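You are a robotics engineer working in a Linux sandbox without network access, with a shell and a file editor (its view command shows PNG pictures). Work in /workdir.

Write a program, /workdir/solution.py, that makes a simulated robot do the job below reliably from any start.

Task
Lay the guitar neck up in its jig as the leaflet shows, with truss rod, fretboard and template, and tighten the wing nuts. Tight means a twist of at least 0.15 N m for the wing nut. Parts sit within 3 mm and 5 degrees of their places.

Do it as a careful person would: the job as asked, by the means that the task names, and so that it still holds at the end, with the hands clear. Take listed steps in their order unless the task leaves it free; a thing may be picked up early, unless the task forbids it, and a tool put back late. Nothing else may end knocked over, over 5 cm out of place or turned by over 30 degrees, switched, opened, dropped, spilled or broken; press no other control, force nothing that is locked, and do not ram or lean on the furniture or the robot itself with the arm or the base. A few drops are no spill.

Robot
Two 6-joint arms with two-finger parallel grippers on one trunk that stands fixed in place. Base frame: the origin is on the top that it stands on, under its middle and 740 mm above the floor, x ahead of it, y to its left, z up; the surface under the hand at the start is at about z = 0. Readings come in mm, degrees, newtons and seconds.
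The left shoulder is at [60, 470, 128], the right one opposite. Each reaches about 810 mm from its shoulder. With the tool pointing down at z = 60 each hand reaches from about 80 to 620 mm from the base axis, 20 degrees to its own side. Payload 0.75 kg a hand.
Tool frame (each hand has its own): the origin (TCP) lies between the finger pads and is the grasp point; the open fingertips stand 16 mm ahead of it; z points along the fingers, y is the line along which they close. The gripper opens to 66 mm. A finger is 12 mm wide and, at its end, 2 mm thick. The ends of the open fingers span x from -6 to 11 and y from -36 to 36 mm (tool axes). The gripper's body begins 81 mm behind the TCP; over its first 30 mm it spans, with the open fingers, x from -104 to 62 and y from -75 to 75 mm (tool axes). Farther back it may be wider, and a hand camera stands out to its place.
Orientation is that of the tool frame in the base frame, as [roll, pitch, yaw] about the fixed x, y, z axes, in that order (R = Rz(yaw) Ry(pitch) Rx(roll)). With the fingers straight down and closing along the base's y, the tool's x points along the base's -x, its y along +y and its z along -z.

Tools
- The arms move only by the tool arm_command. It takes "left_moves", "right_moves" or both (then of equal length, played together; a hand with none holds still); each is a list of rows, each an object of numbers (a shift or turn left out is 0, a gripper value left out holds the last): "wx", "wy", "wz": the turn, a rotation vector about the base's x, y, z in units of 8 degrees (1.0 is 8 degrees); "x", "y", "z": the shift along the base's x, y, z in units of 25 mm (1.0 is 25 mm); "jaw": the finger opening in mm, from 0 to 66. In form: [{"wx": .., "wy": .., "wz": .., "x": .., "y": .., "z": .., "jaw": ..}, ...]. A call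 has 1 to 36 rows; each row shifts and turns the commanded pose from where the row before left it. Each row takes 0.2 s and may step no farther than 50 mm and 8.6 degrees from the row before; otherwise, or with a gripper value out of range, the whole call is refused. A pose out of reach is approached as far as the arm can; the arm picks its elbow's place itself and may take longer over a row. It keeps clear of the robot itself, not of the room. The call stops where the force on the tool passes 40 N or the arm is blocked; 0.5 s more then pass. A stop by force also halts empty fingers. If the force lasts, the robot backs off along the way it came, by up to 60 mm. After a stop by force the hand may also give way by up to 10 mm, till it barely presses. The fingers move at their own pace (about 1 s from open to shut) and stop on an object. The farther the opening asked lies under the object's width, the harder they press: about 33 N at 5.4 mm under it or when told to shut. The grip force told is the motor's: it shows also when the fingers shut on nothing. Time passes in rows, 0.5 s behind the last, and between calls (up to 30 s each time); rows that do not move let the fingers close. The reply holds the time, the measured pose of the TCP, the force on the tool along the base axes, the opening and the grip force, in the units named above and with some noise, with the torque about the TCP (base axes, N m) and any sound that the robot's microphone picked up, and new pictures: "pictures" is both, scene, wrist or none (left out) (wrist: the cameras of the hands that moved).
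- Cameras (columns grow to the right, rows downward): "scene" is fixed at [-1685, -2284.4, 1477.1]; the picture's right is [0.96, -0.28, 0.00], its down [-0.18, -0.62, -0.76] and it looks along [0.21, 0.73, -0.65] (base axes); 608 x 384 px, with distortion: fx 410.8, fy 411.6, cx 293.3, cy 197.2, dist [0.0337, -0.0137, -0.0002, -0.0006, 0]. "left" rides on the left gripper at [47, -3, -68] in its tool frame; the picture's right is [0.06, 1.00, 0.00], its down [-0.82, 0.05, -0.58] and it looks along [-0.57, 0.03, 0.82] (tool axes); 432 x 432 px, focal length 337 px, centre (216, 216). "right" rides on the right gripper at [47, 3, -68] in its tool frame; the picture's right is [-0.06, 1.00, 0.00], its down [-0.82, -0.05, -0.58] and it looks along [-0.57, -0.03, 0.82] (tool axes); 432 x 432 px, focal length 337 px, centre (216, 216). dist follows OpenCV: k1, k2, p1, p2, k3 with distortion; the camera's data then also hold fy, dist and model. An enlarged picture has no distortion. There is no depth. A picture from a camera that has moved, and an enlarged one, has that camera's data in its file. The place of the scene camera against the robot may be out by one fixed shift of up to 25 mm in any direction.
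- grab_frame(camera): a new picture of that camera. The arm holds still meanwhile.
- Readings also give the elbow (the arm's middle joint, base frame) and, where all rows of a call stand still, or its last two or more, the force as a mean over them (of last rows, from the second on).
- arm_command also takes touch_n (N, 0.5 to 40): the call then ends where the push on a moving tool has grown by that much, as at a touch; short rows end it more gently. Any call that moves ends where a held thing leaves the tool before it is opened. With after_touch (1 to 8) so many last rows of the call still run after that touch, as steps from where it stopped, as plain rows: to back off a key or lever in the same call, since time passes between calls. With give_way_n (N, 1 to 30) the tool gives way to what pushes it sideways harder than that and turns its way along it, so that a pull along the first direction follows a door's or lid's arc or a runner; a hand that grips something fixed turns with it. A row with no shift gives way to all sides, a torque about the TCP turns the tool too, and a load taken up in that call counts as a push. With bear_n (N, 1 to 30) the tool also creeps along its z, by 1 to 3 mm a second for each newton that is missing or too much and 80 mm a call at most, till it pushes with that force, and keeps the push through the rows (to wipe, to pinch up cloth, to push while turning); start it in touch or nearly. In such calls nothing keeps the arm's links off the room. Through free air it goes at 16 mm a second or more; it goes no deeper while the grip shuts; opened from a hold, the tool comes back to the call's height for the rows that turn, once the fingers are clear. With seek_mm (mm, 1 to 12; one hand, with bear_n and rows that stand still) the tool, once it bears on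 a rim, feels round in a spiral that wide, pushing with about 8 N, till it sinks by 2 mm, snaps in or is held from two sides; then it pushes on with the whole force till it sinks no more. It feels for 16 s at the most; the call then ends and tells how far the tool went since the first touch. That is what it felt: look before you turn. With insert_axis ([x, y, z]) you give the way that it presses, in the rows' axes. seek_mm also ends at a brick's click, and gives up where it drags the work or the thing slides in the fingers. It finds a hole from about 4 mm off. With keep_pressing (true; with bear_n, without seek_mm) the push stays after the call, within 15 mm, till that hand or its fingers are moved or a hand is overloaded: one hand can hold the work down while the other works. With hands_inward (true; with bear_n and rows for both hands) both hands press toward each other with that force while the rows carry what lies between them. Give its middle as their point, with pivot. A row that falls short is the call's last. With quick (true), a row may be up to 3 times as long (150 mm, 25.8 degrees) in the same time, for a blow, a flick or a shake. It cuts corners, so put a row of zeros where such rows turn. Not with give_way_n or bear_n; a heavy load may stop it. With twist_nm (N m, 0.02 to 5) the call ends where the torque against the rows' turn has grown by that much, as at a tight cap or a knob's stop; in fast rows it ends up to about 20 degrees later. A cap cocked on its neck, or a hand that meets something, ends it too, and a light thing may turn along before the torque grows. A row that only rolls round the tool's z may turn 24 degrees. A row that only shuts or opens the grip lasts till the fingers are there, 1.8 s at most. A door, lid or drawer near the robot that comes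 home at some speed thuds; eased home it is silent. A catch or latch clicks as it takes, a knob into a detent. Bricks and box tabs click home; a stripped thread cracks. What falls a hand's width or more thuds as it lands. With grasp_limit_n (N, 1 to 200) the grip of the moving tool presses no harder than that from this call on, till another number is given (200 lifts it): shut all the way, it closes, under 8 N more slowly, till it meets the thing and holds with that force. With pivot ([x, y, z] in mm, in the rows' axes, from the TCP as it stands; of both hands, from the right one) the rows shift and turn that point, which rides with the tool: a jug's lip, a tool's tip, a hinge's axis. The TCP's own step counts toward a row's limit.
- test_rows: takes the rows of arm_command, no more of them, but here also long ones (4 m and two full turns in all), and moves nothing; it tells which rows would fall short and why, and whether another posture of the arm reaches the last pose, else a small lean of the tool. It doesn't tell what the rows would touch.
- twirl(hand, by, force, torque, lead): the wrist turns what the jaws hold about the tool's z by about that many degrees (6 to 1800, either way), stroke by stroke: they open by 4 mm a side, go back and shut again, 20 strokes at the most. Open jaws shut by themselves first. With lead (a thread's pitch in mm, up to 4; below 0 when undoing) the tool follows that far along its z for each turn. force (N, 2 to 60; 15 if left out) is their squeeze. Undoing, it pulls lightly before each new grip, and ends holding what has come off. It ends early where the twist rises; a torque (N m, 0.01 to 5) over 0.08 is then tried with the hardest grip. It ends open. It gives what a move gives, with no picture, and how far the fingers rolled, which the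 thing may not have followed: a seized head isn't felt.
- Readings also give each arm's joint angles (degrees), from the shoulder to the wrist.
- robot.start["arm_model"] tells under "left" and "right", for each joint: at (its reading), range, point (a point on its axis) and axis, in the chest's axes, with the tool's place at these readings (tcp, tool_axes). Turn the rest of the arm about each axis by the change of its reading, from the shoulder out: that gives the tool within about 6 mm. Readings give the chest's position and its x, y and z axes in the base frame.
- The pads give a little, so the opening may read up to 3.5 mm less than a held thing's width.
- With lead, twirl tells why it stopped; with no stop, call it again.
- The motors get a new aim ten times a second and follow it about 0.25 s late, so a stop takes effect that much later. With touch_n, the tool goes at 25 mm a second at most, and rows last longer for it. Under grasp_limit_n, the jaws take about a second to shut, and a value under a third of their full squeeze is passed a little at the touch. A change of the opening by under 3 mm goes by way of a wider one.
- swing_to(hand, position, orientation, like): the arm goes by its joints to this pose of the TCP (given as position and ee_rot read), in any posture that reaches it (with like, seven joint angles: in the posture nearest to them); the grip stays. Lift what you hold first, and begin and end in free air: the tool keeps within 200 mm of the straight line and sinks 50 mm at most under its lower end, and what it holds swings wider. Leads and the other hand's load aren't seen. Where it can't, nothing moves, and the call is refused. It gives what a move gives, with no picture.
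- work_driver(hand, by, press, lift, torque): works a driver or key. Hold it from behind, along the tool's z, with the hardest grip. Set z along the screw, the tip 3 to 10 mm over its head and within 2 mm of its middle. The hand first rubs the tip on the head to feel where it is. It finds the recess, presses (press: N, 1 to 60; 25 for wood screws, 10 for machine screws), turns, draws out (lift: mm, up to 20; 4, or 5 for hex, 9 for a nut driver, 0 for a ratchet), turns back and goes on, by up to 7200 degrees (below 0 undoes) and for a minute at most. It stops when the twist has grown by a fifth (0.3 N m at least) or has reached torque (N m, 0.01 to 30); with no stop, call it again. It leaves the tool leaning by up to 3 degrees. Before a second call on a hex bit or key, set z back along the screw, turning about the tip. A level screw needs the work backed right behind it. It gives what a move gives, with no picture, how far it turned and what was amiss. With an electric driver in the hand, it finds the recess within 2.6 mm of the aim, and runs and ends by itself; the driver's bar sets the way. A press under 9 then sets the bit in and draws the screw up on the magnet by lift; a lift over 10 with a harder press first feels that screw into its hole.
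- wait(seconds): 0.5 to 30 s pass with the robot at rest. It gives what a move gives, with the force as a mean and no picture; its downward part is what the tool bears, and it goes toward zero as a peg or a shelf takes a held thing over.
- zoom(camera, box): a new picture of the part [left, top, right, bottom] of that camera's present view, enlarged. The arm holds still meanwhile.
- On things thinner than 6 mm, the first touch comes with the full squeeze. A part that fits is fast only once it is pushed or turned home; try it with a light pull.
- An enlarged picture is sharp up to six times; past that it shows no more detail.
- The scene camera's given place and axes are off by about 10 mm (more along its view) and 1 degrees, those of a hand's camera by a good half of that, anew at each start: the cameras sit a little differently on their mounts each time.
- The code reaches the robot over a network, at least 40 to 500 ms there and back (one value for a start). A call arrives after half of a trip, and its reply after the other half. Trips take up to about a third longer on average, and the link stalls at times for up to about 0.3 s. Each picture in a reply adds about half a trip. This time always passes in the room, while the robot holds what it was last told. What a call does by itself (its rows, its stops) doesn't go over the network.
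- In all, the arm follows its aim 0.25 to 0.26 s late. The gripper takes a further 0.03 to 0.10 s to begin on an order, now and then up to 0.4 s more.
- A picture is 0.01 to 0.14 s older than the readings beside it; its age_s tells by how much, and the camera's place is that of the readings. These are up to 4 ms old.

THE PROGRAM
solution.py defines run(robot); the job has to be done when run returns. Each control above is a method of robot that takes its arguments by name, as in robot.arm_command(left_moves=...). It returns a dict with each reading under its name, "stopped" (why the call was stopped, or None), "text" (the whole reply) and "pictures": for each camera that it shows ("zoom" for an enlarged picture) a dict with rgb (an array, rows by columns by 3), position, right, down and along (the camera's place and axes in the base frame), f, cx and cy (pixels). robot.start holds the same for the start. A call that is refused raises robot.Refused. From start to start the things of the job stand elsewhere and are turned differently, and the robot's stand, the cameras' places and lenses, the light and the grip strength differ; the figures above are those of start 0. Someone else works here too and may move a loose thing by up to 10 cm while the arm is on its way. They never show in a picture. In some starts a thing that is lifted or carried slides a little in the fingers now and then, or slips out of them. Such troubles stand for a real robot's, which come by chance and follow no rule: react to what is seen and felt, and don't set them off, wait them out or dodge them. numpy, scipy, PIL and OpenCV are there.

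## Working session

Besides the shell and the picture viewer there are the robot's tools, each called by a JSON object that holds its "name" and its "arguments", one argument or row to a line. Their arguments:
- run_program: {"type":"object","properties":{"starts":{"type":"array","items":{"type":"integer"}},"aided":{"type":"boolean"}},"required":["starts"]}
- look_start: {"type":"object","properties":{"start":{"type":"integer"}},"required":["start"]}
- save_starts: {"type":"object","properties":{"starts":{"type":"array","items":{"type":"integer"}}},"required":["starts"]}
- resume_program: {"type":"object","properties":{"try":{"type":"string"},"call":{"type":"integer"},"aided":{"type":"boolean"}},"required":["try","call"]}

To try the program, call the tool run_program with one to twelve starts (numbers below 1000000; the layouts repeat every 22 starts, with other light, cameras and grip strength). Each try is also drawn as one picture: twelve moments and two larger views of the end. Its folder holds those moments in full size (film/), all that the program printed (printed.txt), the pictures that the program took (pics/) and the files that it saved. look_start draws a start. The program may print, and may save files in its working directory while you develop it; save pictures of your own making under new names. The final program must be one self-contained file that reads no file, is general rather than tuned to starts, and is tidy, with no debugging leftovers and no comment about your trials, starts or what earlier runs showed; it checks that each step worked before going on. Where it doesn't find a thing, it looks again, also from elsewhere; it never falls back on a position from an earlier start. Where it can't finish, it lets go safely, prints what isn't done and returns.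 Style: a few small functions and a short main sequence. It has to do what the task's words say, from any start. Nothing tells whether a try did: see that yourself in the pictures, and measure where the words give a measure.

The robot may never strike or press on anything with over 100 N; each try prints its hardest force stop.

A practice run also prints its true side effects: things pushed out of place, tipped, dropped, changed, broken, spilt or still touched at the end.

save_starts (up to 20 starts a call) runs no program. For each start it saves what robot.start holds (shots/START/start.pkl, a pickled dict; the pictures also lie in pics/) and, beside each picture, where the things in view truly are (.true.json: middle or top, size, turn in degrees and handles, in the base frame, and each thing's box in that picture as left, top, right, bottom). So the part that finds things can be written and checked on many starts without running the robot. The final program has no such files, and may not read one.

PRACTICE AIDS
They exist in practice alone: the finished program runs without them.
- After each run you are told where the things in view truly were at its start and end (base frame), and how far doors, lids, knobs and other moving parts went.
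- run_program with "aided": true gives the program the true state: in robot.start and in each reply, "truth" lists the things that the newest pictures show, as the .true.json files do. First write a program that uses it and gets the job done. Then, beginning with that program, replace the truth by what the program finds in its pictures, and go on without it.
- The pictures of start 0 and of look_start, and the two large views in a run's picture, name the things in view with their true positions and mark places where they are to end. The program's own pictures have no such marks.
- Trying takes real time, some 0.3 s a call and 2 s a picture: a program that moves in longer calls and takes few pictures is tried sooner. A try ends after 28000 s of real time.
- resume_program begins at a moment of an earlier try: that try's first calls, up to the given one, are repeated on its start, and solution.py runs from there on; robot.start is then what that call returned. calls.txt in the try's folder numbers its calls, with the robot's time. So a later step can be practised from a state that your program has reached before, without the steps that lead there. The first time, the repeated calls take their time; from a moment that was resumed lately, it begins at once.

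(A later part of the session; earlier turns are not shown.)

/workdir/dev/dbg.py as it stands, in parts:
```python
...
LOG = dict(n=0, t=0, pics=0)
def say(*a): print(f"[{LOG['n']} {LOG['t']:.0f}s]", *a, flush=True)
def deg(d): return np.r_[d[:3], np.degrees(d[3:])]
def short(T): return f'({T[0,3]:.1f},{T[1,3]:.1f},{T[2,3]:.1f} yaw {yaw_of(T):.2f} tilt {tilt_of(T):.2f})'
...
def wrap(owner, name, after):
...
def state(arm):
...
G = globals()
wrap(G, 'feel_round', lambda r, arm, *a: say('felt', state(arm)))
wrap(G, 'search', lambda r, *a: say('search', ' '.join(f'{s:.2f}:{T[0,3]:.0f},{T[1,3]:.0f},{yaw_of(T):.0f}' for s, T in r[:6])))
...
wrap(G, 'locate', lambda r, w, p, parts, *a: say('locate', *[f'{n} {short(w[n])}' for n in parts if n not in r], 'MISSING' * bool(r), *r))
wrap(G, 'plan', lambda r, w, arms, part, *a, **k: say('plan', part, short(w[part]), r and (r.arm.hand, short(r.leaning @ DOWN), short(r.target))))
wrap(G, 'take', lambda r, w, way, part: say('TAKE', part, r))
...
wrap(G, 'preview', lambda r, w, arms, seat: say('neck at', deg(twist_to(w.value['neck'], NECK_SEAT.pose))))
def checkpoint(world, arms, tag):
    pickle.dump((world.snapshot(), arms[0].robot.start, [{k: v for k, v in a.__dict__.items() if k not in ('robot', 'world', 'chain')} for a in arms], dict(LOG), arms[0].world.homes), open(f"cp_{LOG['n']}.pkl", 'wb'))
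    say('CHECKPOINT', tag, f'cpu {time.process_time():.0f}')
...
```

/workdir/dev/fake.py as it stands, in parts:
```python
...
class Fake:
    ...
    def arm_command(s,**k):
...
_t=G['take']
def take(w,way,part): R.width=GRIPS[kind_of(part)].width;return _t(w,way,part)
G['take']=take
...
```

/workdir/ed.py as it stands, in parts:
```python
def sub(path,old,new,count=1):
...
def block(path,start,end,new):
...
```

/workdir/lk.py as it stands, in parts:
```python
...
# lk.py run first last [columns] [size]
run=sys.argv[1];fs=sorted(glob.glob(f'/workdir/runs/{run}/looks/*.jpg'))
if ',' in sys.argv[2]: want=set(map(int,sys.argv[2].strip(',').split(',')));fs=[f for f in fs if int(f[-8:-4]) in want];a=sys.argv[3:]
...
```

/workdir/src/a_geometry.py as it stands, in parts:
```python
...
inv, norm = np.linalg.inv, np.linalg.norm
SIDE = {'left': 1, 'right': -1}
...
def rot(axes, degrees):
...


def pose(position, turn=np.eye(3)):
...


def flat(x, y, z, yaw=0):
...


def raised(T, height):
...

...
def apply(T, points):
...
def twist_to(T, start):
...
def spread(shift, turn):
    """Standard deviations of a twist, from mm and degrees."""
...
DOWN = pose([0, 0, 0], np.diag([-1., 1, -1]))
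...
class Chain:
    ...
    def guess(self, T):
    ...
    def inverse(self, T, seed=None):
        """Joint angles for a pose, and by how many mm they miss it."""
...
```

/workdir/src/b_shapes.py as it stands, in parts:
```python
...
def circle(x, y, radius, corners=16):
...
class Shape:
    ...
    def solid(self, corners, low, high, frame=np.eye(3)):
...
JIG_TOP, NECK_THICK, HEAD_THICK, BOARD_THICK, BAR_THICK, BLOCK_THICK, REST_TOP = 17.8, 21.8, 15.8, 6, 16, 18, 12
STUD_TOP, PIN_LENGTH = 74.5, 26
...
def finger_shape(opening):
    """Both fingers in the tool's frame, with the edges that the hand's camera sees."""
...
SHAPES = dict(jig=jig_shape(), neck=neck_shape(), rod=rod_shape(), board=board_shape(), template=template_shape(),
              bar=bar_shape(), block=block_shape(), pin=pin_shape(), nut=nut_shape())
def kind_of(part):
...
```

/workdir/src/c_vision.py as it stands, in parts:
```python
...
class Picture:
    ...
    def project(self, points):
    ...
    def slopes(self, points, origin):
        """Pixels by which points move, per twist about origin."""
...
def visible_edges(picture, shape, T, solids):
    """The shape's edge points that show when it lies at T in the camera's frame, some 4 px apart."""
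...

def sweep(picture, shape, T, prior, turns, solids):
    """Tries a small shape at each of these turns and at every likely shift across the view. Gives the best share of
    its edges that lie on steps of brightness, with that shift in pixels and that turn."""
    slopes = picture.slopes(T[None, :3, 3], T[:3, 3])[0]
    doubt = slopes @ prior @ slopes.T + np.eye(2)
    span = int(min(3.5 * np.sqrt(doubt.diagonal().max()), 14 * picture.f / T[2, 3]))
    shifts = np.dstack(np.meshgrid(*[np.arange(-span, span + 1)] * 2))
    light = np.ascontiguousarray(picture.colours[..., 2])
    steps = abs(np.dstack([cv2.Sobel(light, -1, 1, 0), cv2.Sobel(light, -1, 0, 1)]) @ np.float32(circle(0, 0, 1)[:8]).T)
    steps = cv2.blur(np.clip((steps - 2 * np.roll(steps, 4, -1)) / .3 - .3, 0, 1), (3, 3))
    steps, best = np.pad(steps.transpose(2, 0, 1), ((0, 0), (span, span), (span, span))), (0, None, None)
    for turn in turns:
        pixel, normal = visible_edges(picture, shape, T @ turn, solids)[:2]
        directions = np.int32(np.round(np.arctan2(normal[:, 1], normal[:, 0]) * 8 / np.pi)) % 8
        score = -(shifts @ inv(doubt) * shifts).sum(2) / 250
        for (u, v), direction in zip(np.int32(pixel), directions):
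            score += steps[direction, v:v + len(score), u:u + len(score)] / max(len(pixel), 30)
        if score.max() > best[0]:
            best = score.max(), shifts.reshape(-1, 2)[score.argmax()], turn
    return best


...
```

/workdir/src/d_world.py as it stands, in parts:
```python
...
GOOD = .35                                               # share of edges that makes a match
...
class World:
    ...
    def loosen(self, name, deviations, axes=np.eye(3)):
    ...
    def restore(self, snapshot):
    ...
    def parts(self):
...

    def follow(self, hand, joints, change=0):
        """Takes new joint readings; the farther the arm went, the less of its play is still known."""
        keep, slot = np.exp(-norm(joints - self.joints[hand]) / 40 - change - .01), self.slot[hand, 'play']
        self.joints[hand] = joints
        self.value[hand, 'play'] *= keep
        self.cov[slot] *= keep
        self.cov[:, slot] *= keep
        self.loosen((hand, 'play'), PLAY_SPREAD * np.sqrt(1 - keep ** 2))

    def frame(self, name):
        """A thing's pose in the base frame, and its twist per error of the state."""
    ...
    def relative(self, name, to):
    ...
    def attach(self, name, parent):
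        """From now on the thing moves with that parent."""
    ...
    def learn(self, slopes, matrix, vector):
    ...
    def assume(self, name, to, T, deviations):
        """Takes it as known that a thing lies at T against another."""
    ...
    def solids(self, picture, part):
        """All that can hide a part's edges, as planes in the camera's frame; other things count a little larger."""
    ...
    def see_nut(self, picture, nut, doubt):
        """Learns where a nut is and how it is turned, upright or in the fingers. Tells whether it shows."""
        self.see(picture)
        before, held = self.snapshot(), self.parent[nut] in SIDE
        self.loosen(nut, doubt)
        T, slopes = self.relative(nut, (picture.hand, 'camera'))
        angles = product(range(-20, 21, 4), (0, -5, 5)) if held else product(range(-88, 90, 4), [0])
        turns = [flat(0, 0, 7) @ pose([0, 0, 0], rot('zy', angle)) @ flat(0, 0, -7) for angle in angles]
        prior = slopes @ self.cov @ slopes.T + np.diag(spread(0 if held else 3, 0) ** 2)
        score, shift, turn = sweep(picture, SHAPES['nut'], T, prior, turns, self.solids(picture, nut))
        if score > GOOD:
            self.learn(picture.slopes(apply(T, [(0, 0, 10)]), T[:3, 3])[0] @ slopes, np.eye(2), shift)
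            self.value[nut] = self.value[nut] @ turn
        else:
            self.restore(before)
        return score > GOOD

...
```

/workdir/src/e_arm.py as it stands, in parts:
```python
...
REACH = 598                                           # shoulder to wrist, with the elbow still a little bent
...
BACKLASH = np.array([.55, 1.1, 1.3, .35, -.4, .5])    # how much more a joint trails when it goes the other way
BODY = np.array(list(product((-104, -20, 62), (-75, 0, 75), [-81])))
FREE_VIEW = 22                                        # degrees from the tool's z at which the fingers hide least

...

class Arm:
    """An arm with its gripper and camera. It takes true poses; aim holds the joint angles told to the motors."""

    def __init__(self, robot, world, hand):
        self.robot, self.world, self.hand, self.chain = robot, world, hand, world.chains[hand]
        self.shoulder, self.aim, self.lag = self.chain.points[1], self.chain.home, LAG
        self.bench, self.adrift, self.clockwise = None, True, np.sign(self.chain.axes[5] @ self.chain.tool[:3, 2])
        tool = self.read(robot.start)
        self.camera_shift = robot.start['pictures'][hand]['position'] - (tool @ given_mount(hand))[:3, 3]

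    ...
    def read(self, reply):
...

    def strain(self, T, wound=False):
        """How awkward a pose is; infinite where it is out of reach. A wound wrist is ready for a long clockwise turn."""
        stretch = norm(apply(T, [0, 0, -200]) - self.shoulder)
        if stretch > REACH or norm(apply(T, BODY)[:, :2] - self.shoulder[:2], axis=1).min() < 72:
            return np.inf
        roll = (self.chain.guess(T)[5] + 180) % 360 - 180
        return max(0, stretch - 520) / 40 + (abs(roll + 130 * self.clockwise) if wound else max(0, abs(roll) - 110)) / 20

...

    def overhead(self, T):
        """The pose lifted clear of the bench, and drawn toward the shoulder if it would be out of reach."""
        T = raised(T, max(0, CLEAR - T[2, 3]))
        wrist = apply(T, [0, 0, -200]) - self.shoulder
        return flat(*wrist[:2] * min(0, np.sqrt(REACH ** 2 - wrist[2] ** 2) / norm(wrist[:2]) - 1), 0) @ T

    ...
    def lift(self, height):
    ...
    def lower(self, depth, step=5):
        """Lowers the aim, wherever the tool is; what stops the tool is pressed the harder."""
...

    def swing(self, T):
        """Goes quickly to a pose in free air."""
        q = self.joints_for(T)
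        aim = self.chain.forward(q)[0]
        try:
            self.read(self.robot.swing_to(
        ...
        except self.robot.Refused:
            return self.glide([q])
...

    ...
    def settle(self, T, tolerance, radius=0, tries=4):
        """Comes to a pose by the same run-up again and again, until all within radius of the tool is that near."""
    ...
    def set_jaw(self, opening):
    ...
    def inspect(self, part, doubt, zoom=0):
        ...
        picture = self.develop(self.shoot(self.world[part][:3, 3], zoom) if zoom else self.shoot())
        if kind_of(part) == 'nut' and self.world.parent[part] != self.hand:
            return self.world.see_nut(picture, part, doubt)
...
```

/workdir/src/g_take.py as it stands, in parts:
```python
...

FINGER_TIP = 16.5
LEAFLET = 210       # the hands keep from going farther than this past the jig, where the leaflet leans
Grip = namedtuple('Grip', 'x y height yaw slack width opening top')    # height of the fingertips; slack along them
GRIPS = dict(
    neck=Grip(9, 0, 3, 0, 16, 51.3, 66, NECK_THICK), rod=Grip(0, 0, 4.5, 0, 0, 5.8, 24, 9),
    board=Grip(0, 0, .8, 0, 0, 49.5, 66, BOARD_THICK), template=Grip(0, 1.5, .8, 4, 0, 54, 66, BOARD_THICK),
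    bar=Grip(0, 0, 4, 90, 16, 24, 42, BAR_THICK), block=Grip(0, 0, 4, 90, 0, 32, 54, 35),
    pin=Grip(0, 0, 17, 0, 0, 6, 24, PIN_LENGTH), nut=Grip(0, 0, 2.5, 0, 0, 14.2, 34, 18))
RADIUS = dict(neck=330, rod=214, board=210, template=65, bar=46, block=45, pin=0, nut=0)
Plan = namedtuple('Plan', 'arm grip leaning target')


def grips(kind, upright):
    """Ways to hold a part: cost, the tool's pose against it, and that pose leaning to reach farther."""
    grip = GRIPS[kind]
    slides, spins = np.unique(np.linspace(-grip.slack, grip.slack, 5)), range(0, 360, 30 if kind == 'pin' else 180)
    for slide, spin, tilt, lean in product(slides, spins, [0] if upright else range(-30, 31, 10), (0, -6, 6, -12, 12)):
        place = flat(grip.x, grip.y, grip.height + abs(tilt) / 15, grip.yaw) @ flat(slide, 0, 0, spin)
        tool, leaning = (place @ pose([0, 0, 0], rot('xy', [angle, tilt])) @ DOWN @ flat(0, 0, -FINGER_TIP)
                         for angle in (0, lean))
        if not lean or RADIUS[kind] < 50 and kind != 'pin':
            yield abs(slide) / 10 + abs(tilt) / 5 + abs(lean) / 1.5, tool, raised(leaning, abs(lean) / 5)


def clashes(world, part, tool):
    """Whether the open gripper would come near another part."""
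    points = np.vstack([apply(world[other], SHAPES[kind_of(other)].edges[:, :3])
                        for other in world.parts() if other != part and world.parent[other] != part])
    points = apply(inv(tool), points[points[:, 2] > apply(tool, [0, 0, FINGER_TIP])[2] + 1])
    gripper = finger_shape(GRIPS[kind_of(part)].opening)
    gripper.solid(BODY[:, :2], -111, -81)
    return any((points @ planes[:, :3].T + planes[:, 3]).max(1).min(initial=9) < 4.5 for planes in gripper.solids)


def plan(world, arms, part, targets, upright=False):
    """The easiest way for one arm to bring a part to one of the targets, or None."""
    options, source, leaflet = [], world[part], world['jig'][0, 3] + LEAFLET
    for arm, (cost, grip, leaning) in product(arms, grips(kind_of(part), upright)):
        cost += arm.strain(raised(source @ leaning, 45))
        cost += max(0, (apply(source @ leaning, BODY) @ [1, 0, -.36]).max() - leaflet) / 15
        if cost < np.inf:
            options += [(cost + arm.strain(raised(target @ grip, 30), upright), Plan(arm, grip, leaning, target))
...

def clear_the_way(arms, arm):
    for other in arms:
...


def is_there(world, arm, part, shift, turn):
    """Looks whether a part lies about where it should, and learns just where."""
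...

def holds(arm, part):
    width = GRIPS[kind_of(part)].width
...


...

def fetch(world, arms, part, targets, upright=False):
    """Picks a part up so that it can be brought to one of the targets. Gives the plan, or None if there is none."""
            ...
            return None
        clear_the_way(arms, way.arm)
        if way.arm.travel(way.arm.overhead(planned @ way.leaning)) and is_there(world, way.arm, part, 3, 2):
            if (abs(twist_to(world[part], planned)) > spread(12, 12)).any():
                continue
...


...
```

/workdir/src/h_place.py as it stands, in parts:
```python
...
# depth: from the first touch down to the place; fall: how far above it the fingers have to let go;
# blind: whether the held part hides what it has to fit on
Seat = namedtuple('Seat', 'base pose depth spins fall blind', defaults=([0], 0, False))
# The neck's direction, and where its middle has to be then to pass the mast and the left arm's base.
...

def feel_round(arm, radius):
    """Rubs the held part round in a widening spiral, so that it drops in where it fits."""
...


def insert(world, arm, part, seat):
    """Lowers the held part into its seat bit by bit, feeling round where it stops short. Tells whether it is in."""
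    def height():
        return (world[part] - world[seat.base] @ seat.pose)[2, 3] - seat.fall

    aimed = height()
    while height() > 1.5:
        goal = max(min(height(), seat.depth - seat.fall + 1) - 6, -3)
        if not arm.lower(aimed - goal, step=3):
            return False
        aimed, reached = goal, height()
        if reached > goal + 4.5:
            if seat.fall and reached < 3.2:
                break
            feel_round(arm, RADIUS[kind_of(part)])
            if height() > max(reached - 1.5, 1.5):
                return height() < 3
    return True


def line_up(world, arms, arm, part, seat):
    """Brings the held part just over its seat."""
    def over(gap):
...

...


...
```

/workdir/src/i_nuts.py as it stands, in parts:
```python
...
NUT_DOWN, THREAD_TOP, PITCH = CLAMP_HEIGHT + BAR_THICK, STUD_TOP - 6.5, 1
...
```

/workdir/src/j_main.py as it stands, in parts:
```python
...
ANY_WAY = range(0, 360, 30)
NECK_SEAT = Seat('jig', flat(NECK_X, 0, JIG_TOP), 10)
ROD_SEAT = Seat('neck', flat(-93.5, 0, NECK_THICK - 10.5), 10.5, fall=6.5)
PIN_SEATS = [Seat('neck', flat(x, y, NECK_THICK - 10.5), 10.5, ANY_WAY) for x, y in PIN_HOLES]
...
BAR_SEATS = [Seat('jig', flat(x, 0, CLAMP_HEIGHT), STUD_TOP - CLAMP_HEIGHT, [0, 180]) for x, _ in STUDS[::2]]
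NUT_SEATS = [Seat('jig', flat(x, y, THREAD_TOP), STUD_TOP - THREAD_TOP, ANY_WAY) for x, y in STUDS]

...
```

View /workdir/pics/a.png

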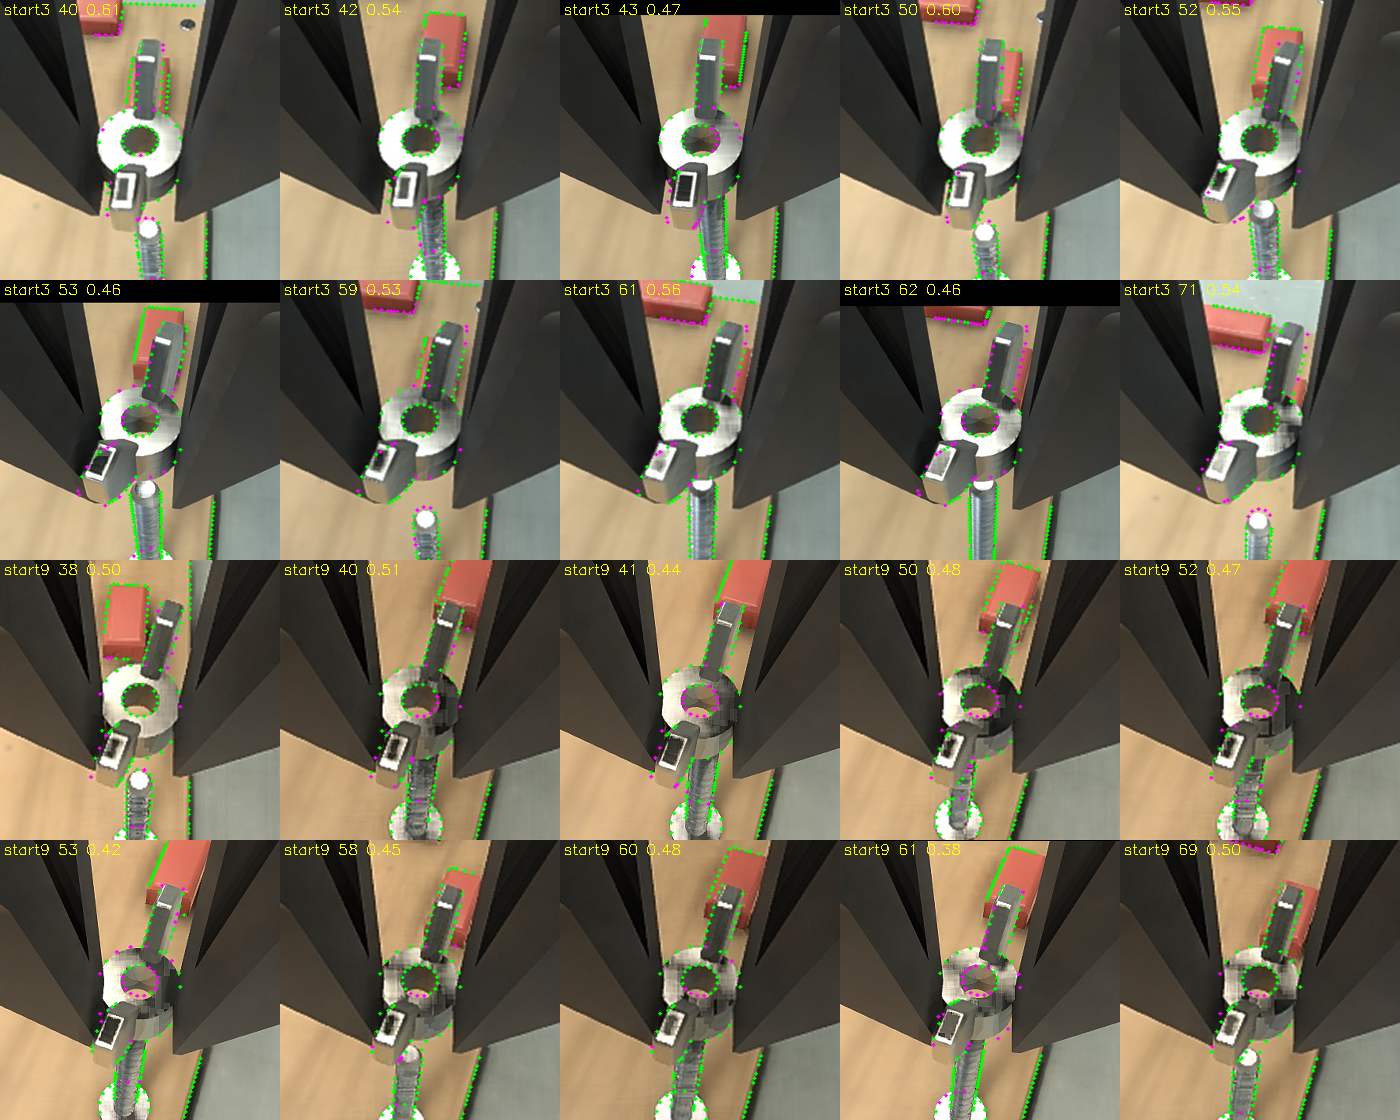

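View /workdir/pics/b.png

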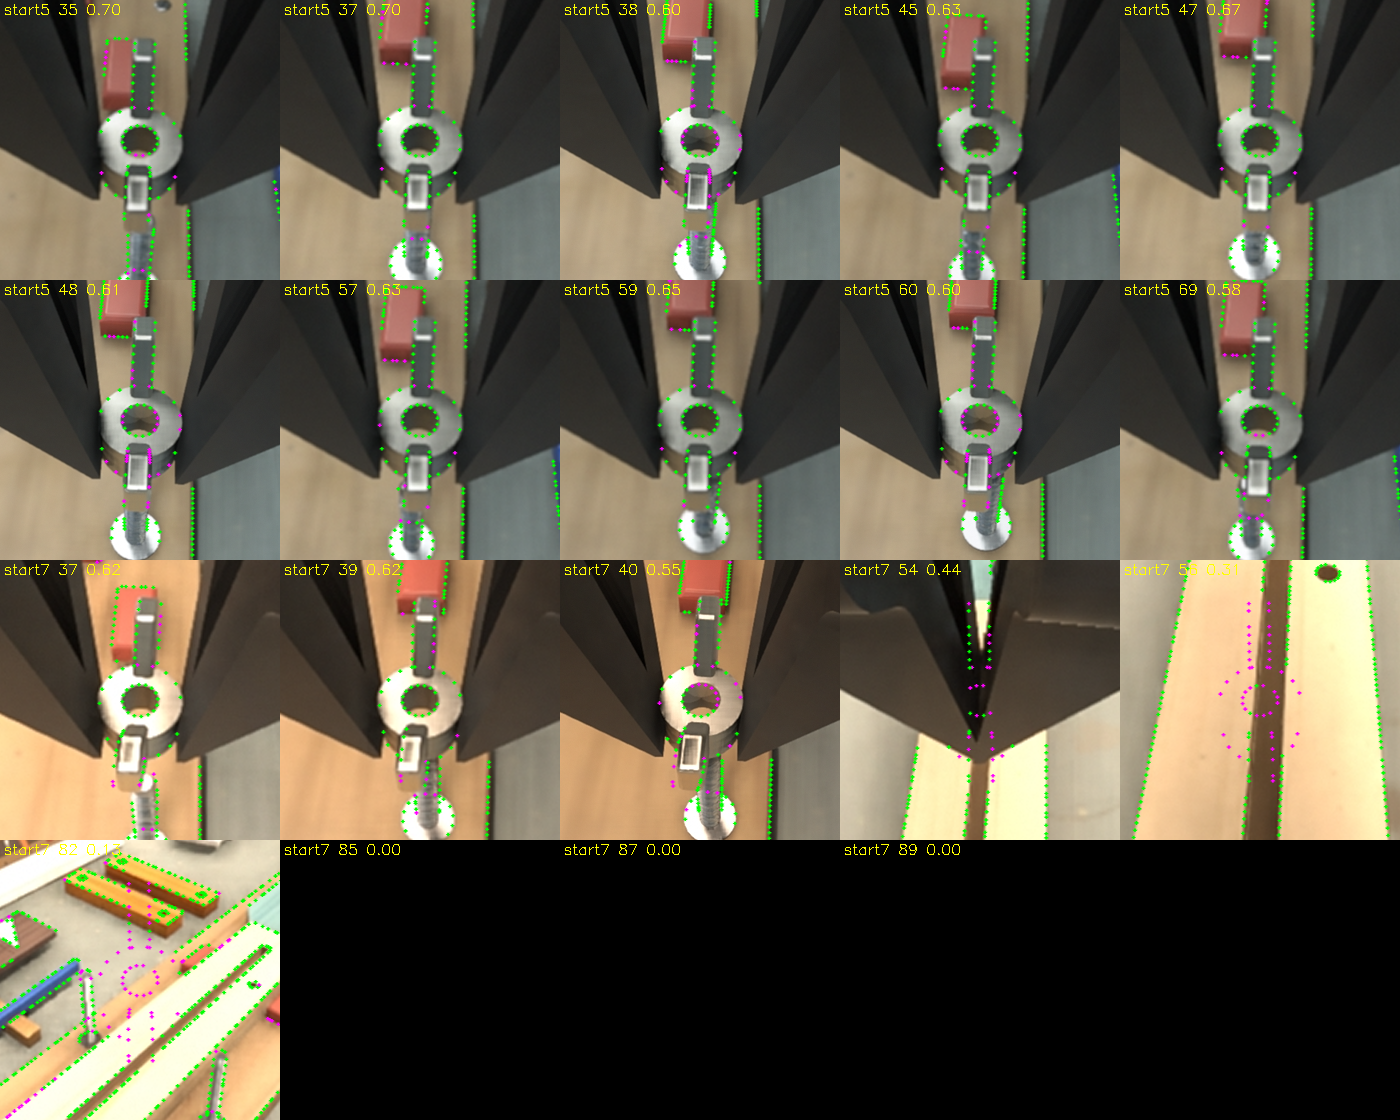

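```bash
cd /workdir; python3 - <<'E'
from ed import *
sub('src/c_vision.py','def sweep(picture, shape, T, prior, turns, solids):\n    """Tries a small shape at each of these turns and at every likely shift across the view. Gives the best share of\n    its edges that lie on steps of brightness, with that shift in pixels and that turn."""','def sweep(picture, shape, T, prior, yaws, solids):\n    """Tries a small shape at each of these turns about its z and at every likely shift across the view. Gives the best\n    share of its edges that lie on steps of brightness, with that shift in pixels and that turn."""')
sub('src/c_vision.py','''    for turn in turns:
        pixel, normal = visible_edges(picture, shape, T @ turn, solids)[:2]''','''    for yaw in yaws:
        pixel, normal = visible_edges(picture, shape, T @ flat(0, 0, 0, yaw), solids)[:2]''')
sub('src/c_vision.py','[score.argmax()], turn','[score.argmax()], yaw')
block('src/d_world.py','        angles = product(range(-20','        else:\n            self.restore(before)','''        prior = slopes @ self.cov @ slopes.T + np.diag(spread(0 if held else 3, 0) ** 2)
        yaws = range(-24, 25, 3) if held else range(-88, 90, 4)
        score, shift, yaw = sweep(picture, SHAPES['nut'], T, prior, yaws, self.solids(picture, nut))
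        if score > GOOD:
            self.learn(picture.slopes(apply(T, [(0, 0, 10)]), T[:3, 3])[0] @ slopes, np.eye(2), shift)
            self.value[nut] = self.value[nut] @ flat(0, 0, 0, yaw)
''')
sub('src/d_world.py','def follow(self, hand, joints, change=0):','def follow(self, hand, joints):')
sub('src/d_world.py','/ 40 - change - .01)','/ 40 - .01)')
# arm
sub('src/e_arm.py',"BODY = np.array(list(product((-104, -20, 62), (-75, 0, 75), [-81])))\n","FINGER_TIP, BODY = 16.5, np.array(list(product((-104, -20, 62), (-75, 0, 75), [-81])))\n")
sub('src/e_arm.py','''class Arm:''','''def gripper_corners(opening):
    """The tips and roots of the fingers and the gripper's body, in the tool's frame."""
    tips, roots = (product(xs, (-opening / 2 - thick, opening / 2 + thick), [z])
                   for xs, thick, z in (((-2.5, 6.5), 2, FINGER_TIP), ((-22, 30), 32, -41)))
    return np.array([*tips, *roots, *BODY])


class Arm:''')
block('src/e_arm.py','    def strain(self','    def overhead','''    def strain(self, T, opening=66, wound=False):
        """How awkward a pose is; infinite where it is out of reach or meets the arm's own base.
        A wound wrist is ready for a long clockwise turn."""
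        stretch, corners = norm(apply(T, [0, 0, -200]) - self.shoulder), apply(T, gripper_corners(opening))
        room = (norm(corners[:, :2] - self.shoulder[:2], axis=1) - np.where(corners[:, 2] < 108, 108, 72)).min()
        if stretch > REACH or room < 0:
            return np.inf
        roll = (self.chain.guess(T)[5] + 180) % 360 - 180
        winding = abs(roll + 130 * self.clockwise) if wound else max(0, abs(roll) - 110)
        return max(0, stretch - 520) / 40 + max(0, 20 - room) + winding / 20

    def reaches(self, T, opening=66):
        q, miss = self.chain.inverse(T)
        return self.strain(T, opening) < np.inf and miss < .1 and abs(q[5]) < 163 and 15 < q[4] < 120

''')
sub('src/e_arm.py','''    def swing(self, T):''','''    def seek(self):
        """Bears down and feels round till the held part sinks in as far as it goes."""
        rows = {f'{self.hand}_moves': [{'z': 0}] * 2}
        self.read(self.robot.arm_command(**rows, bear_n=6, seek_mm=4, insert_axis=[0, 0, -1]))
        self.aim, self.adrift = self.world.joints[self.hand] - self.lag, True

    def swing(self, T):''')
sub('src/e_arm.py',"if kind_of(part) == 'nut' and self.world.parent[part] != self.hand:","if kind_of(part) == 'nut':")
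sub('src/e_arm.py',"        self.bench, self.adrift, self.clockwise = None, True, np.sign(self.chain.axes[5] @ self.chain.tool[:3, 2])\n","        self.bench, self.hold, self.adrift = None, None, True\n        self.clockwise = np.sign(self.chain.axes[5] @ self.chain.tool[:3, 2])\n")
block('src/g_take.py','FINGER_TIP = 16.5','def clear_the_way','''LEAFLET = 210       # the hands keep from going farther than this past the jig, where the leaflet leans
# Where the fingertips go on a part, how far they may slide or be skewed, and the part's width and top there.
Hold = namedtuple('Hold', 'x y height yaw slide skew width opening top')
HOLDS = dict(
    neck=[Hold(9, 0, 3, 0, 16, 0, 51.3, 66, NECK_THICK)], rod=[Hold(0, 0, 4.5, 0, 0, 0, 5.8, 24, 9)],
    board=[Hold(0, 0, .8, 0, 0, 0, 49.5, 66, BOARD_THICK)], template=[Hold(0, 1.5, .8, 4, 0, 0, 54, 66, BOARD_THICK)],
    bar=[Hold(0, 0, 4, 90, 16, 0, 24, 42, BAR_THICK)], block=[Hold(0, 0, 4, 90, 0, 0, 32, 54, 35)],
    pin=[Hold(0, 0, 17, 0, 0, 0, 6, 24, PIN_LENGTH)],
    nut=[Hold(0, 0, 0, 0, 0, 20, 14.2, 28, 18), Hold(0, 0, 10, 90, 0, 0, 34, 46, 18)])
RADIUS = dict(neck=330, rod=214, board=210, template=65, bar=46, block=45, pin=0, nut=0)
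Plan = namedtuple('Plan', 'arm hold grip leaning target')


def grips(kind, upright):
    """Ways to hold a part: cost, the hold, the tool's pose against the part, and that pose leaning to reach farther."""
    spins, tilts = range(0, 360, 30 if kind == 'pin' else 180), [0] if upright else range(-30, 31, 10)
    leans = (0, -6, 6, -12, 12) if RADIUS[kind] < 50 and kind != 'pin' else [0]
    for rank, hold in enumerate(HOLDS[kind][:1] if upright else HOLDS[kind]):
        slides, skews = np.unique(np.linspace(-hold.slide, hold.slide, 5)), {-hold.skew, 0, hold.skew}
        for slide, skew, spin, tilt, lean in product(slides, skews, spins, tilts, leans):
            place = flat(hold.x, hold.y, hold.height + abs(tilt) / 15, hold.yaw) @ flat(slide, 0, 0, spin + skew)
            tool, leaning = (place @ pose([0, 0, 0], rot('xy', [angle, tilt])) @ DOWN @ flat(-1, 0, -FINGER_TIP)
                             for angle in (0, lean))
            cost = 8 * rank + abs(slide) / 10 + abs(skew) / 5 + abs(tilt) / 5 + abs(lean) / 1.5
            yield cost, hold, tool, raised(leaning, abs(lean) / 5)


def clashes(world, part, tool, opening):
    """Whether the open gripper would come near another part."""
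    points = np.vstack([apply(world[other], SHAPES[kind_of(other)].edges[:, :3])
                        for other in world.parts() if other != part and world.parent[other] != part])
    points = apply(inv(tool), points[points[:, 2] > apply(tool, [0, 0, FINGER_TIP])[2] + 1])
    gripper = finger_shape(opening)
    gripper.solid(BODY[:, :2], -111, -81)
    return any((points @ planes[:, :3].T + planes[:, 3]).max(1).min(initial=9) < 4.5 for planes in gripper.solids)


def plan(world, arms, part, targets, upright=False):
    """The easiest way for one arm to bring a part to one of the targets, or None."""
    options, source, leaflet, best = [], world[part], world['jig'][0, 3] + LEAFLET, None
    for arm, (cost, hold, grip, leaning) in product(arms, grips(kind_of(part), upright)):
        cost += max(arm.strain(raised(source @ leaning, height), hold.opening) for height in (0, 45))
        cost += max(0, (apply(source @ leaning, BODY) @ [1, 0, -.36]).max() - leaflet) / 15
        if cost < np.inf:
            options += [(cost + arm.strain(raised(target @ grip, 30), wound=upright), Plan(arm, hold, grip, leaning, target))
                        for target in targets]
    options = sorted((option for option in options if option[0] < np.inf), key=lambda option: option[0])
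    ends = ((way, (source @ way.leaning, way.target @ way.grip)) for _, way in options)
    reachable = ((way, tools) for way, tools in ends if all(way.arm.reaches(T, way.hold.opening) for T in tools))
    for way, tools in islice(reachable, 40):
        if not any(clashes(world, part, T, way.hold.opening) for T in tools):
            return way
        best = best or way
    return best


''')
block('src/g_take.py','def holds(','def fetch(','''def holds(arm):
    return max(arm.hold.width - 6, arm.hold.width / 2) < arm.opening < arm.hold.width + 5


def let_go(world, arm, part):
    """Opens the fingers and draws the hand up and away."""
    if world.parent[part] == arm.hand:
        world.attach(part, None)
    arm.set_jaw(max(arm.hold.opening, min(round(arm.opening), 66)))
    arm.lift(45)
    arm.shift(arm.overhead(arm.tool), jaw=66)


def close_in(world, way, part):
    """Brings the open fingers down round a part. Where they go right down to the bench, its touch tells their height,
    and a look whether the part lies between them."""
    arm, hold = way.arm, way.hold
    for _ in range(3):
        tool = world[part] @ way.leaning
        if not arm.settle(raised(tool, hold.top - hold.height + 5), .8, min(RADIUS[kind_of(part)], 60)):
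            return False
        arm.lower(arm.tool[2, 3] - tool[2, 3] + (-.4 if hold.height else 4))
        if hold.height:
            return True
        gap = apply(arm.tool, gripper_corners(arm.opening))[:, 2].min()
        if abs(gap) < 6:
            world.assume(arm.hand, None, raised(arm.tool, -gap), spread([99, 99, .3], 99))
        if is_there(world, arm, part, 1, 1) and gap < 6 and abs(twist_to(inv(arm.tool) @ world[part], inv(way.leaning))[0]) < 2:
            return True
        arm.lift(hold.top + 5)
    return False


def take(world, way, part):
    """Grips a part and lifts it a little. Tells whether that worked."""
    arm, kind = way.arm, kind_of(part)
    arm.shift(raised(world[part] @ way.leaning, 40), jaw=way.hold.opening)
    if not is_there(world, arm, part, 1.5, 1) or not close_in(world, way, part):
        return False
    world.homes.setdefault(part, []).append(world[part])
    world.attach(part, arm.hand)
    arm.set_jaw(0)
    if holds(arm):
        shift, turn = dict(template=(1, 8), nut=(.4, 8)).get(kind, (.4, .4))
        world.loosen(part, spread([2 if kind == 'template' else .5, 4, .5], [8, 1.5, 4]))
        world.assume(part, arm.hand, inv(way.grip), spread([99, shift, 99], [.8, 99, turn]))
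        arm.lift(45)
    return holds(arm)


''')
sub('src/g_take.py',"        clear_the_way(arms, way.arm)\n","        clear_the_way(arms, way.arm)\n        way.arm.hold = way.hold\n")
import re
for f in ('h_place','i_nuts','j_main'):
    s=open(f'src/{f}.py').read();s=re.sub(r'holds\((way\.arm|arm), (part|nut)\)',r'holds(\1)',s);open(f'src/{f}.py','w').write(s)
block('src/h_place.py','def feel_round','def line_up','''def insert(world, arm, part, seat):
    """Lowers the held part into its seat bit by bit, feeling round where it stops short. Tells whether it is in."""
    def height():
        return (world[part] - world[seat.base] @ seat.pose)[2, 3] - seat.fall

    aimed = height()
    while height() > 1.5:
        goal = max(min(height(), seat.depth - seat.fall + 1) - 6, -3)
        if not arm.lower(aimed - goal, step=3):
            return False
        aimed, reached = goal, height()
        if reached > goal + 4.5:
            if reached < seat.near:
                break
            arm.seek()
            aimed = height()
            if aimed > reached - 1.5 or aimed < 3:
                return aimed < max(seat.near, 3)
    return True


''')
sub('src/h_place.py',"""# blind: whether the held part hides what it has to fit on
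Seat = namedtuple('Seat', 'base pose depth spins fall blind', defaults=([0], 0, False))""","""# near: by how much it may stop short of that; blind: whether the held part hides what it has to fit on
Seat = namedtuple('Seat', 'base pose depth spins fall near blind', defaults=([0], 0, 2, False))""")
sub('src/j_main.py',"10.5, fall=6.5)","10.5, fall=6.5, near=3.2)")
sub('src/j_main.py',"STUD_TOP - THREAD_TOP, ANY_WAY)","STUD_TOP - THREAD_TOP, ANY_WAY, near=4)")
sub('dev/dbg.py',"wrap(G, 'feel_round', lambda r, arm, *a: say('felt', state(arm)))","wrap(Arm, 'seek', lambda r, arm, *a: say('SOUGHT', state(arm)))\nwrap(G, 'close_in', lambda r, w, way, part: say('close in', r, deg(twist_to(inv(way.arm.tool) @ w[part], inv(way.leaning)))))")
sub('dev/dbg.py',"r and (r.arm.hand, short(r.leaning @ DOWN)","r and (r.arm.hand, r.hold.width, short(r.leaning @ DOWN)")
sub('dev/dbg.py',"def checkpoint(",'''def _see_nut(r, w, picture, nut, doubt):
    c = apply(w.relative(nut, (picture.hand, 'camera'))[0], (0, 0, 10)); u = picture.project(c); z = 400 / (60 * picture.f / c[2])
    im = cv2.warpAffine(picture.rgb, np.array([[z, 0, 200 - z * (u[0] - .5) - .5], [0, z, 200 - z * (u[1] - .5) - .5]]), (400, 400), flags=cv2.INTER_CUBIC)
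    for v in visible_edges(picture, SHAPES['nut'], w.relative(nut, (picture.hand, 'camera'))[0], w.solids(picture, nut))[0]: cv2.circle(im, tuple(np.int32(((v - u) * z + 199.5) * 8)), 8, (0, 255, 0) if r else (255, 0, 255), -1, cv2.LINE_AA, 3)
    im = np.ascontiguousarray(im[::-1, ::-1]); cv2.putText(im, f"{LOG['n']} {nut}", (3, 12), 0, .42, (255, 255, 0), 1)
    os.makedirs('nuts', exist_ok=True); cv2.imwrite(f"nuts/{LOG['n']:04d}.jpg", im[..., ::-1]); say('   nut', r, w.parent[nut], short(w.value[nut] if w.parent[nut] not in SIDE else DOWN @ w.value[nut]))
wrap(World, 'see_nut', _see_nut)
def checkpoint(''')
sub('dev/fake.py',"R.width=GRIPS[kind_of(part)].width","R.width=way.hold.width")
sub('lk.py',"/looks/*.jpg'))","/*.jpg' if '/' in run else f'/workdir/runs/{run}/looks/*.jpg'))")
E
grep -n GRIPS src/*; ./build.sh dev/dbg.py dev/x4.py; time OMP_NUM_THREADS=1 python3 dev/fake.py 0 > /tmp/f0.txt 2>&1; grep -E "plan|CHECK|Trace|Error|Trouble|ALL|FAKE" /tmp/f0.txt | cut -c1-200; tail -5 /tmp/f0.txt
```

```text
1713 solution.py
[22 34s] CHECKPOINT survey cpu 2
[22 34s] plan neck (237.0,136.0,0.0 yaw -89.00 tilt 0.00) ('left', 51.3, '(26.0,0.0,19.5 yaw 0.00 tilt 0.00)', '(368.0,162.6,17.8 yaw -90.00 tilt 0.00)')
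Traceback (most recent call last):
_pickle.PicklingError: Can't pickle <class '<run_path>.Hold'>: import of module '<run_path>' failed
                                                     ~~~~~~~~~~^^^^^^^^^^^^^^^
  File "/workdir/solution.py", line 1693, in checkpoint
    pickle.dump((world.snapshot(), arms[0].robot.start, [{k: v for k, v in a.__dict__.items() if k not in ('robot', 'world', 'chain')} for a in arms], dict(LOG), arms[0].world.homes), open(f"cp_{LOG['n']}.pkl", 'wb'))
    ~~~~~~~~~~~^^^^^^^^^^^^^^^^^^^^^^^^^^^^^^^^^^^^^^^^^^^^^^^^^^^^^^^^^^^^^^^^^^^^^^^^^^^^^^^^^^^^^^^^^^^^^^^^^^^^^^^^^^^^^^^^^^^^^^^^^^^^^^^^^^^^^^^^^^^^^^^^^^^^^^^^^^^^^^^^^^^^^^^^^^^^^^^^^^^^^^^^^^^^^^^^^^^^^^^^^^
_pickle.PicklingError: Can't pickle <class '<run_path>.Hold'>: import of module '<run_path>' failed
real	0m3.919s
user	0m3.373s
sys	0m0.288s
```

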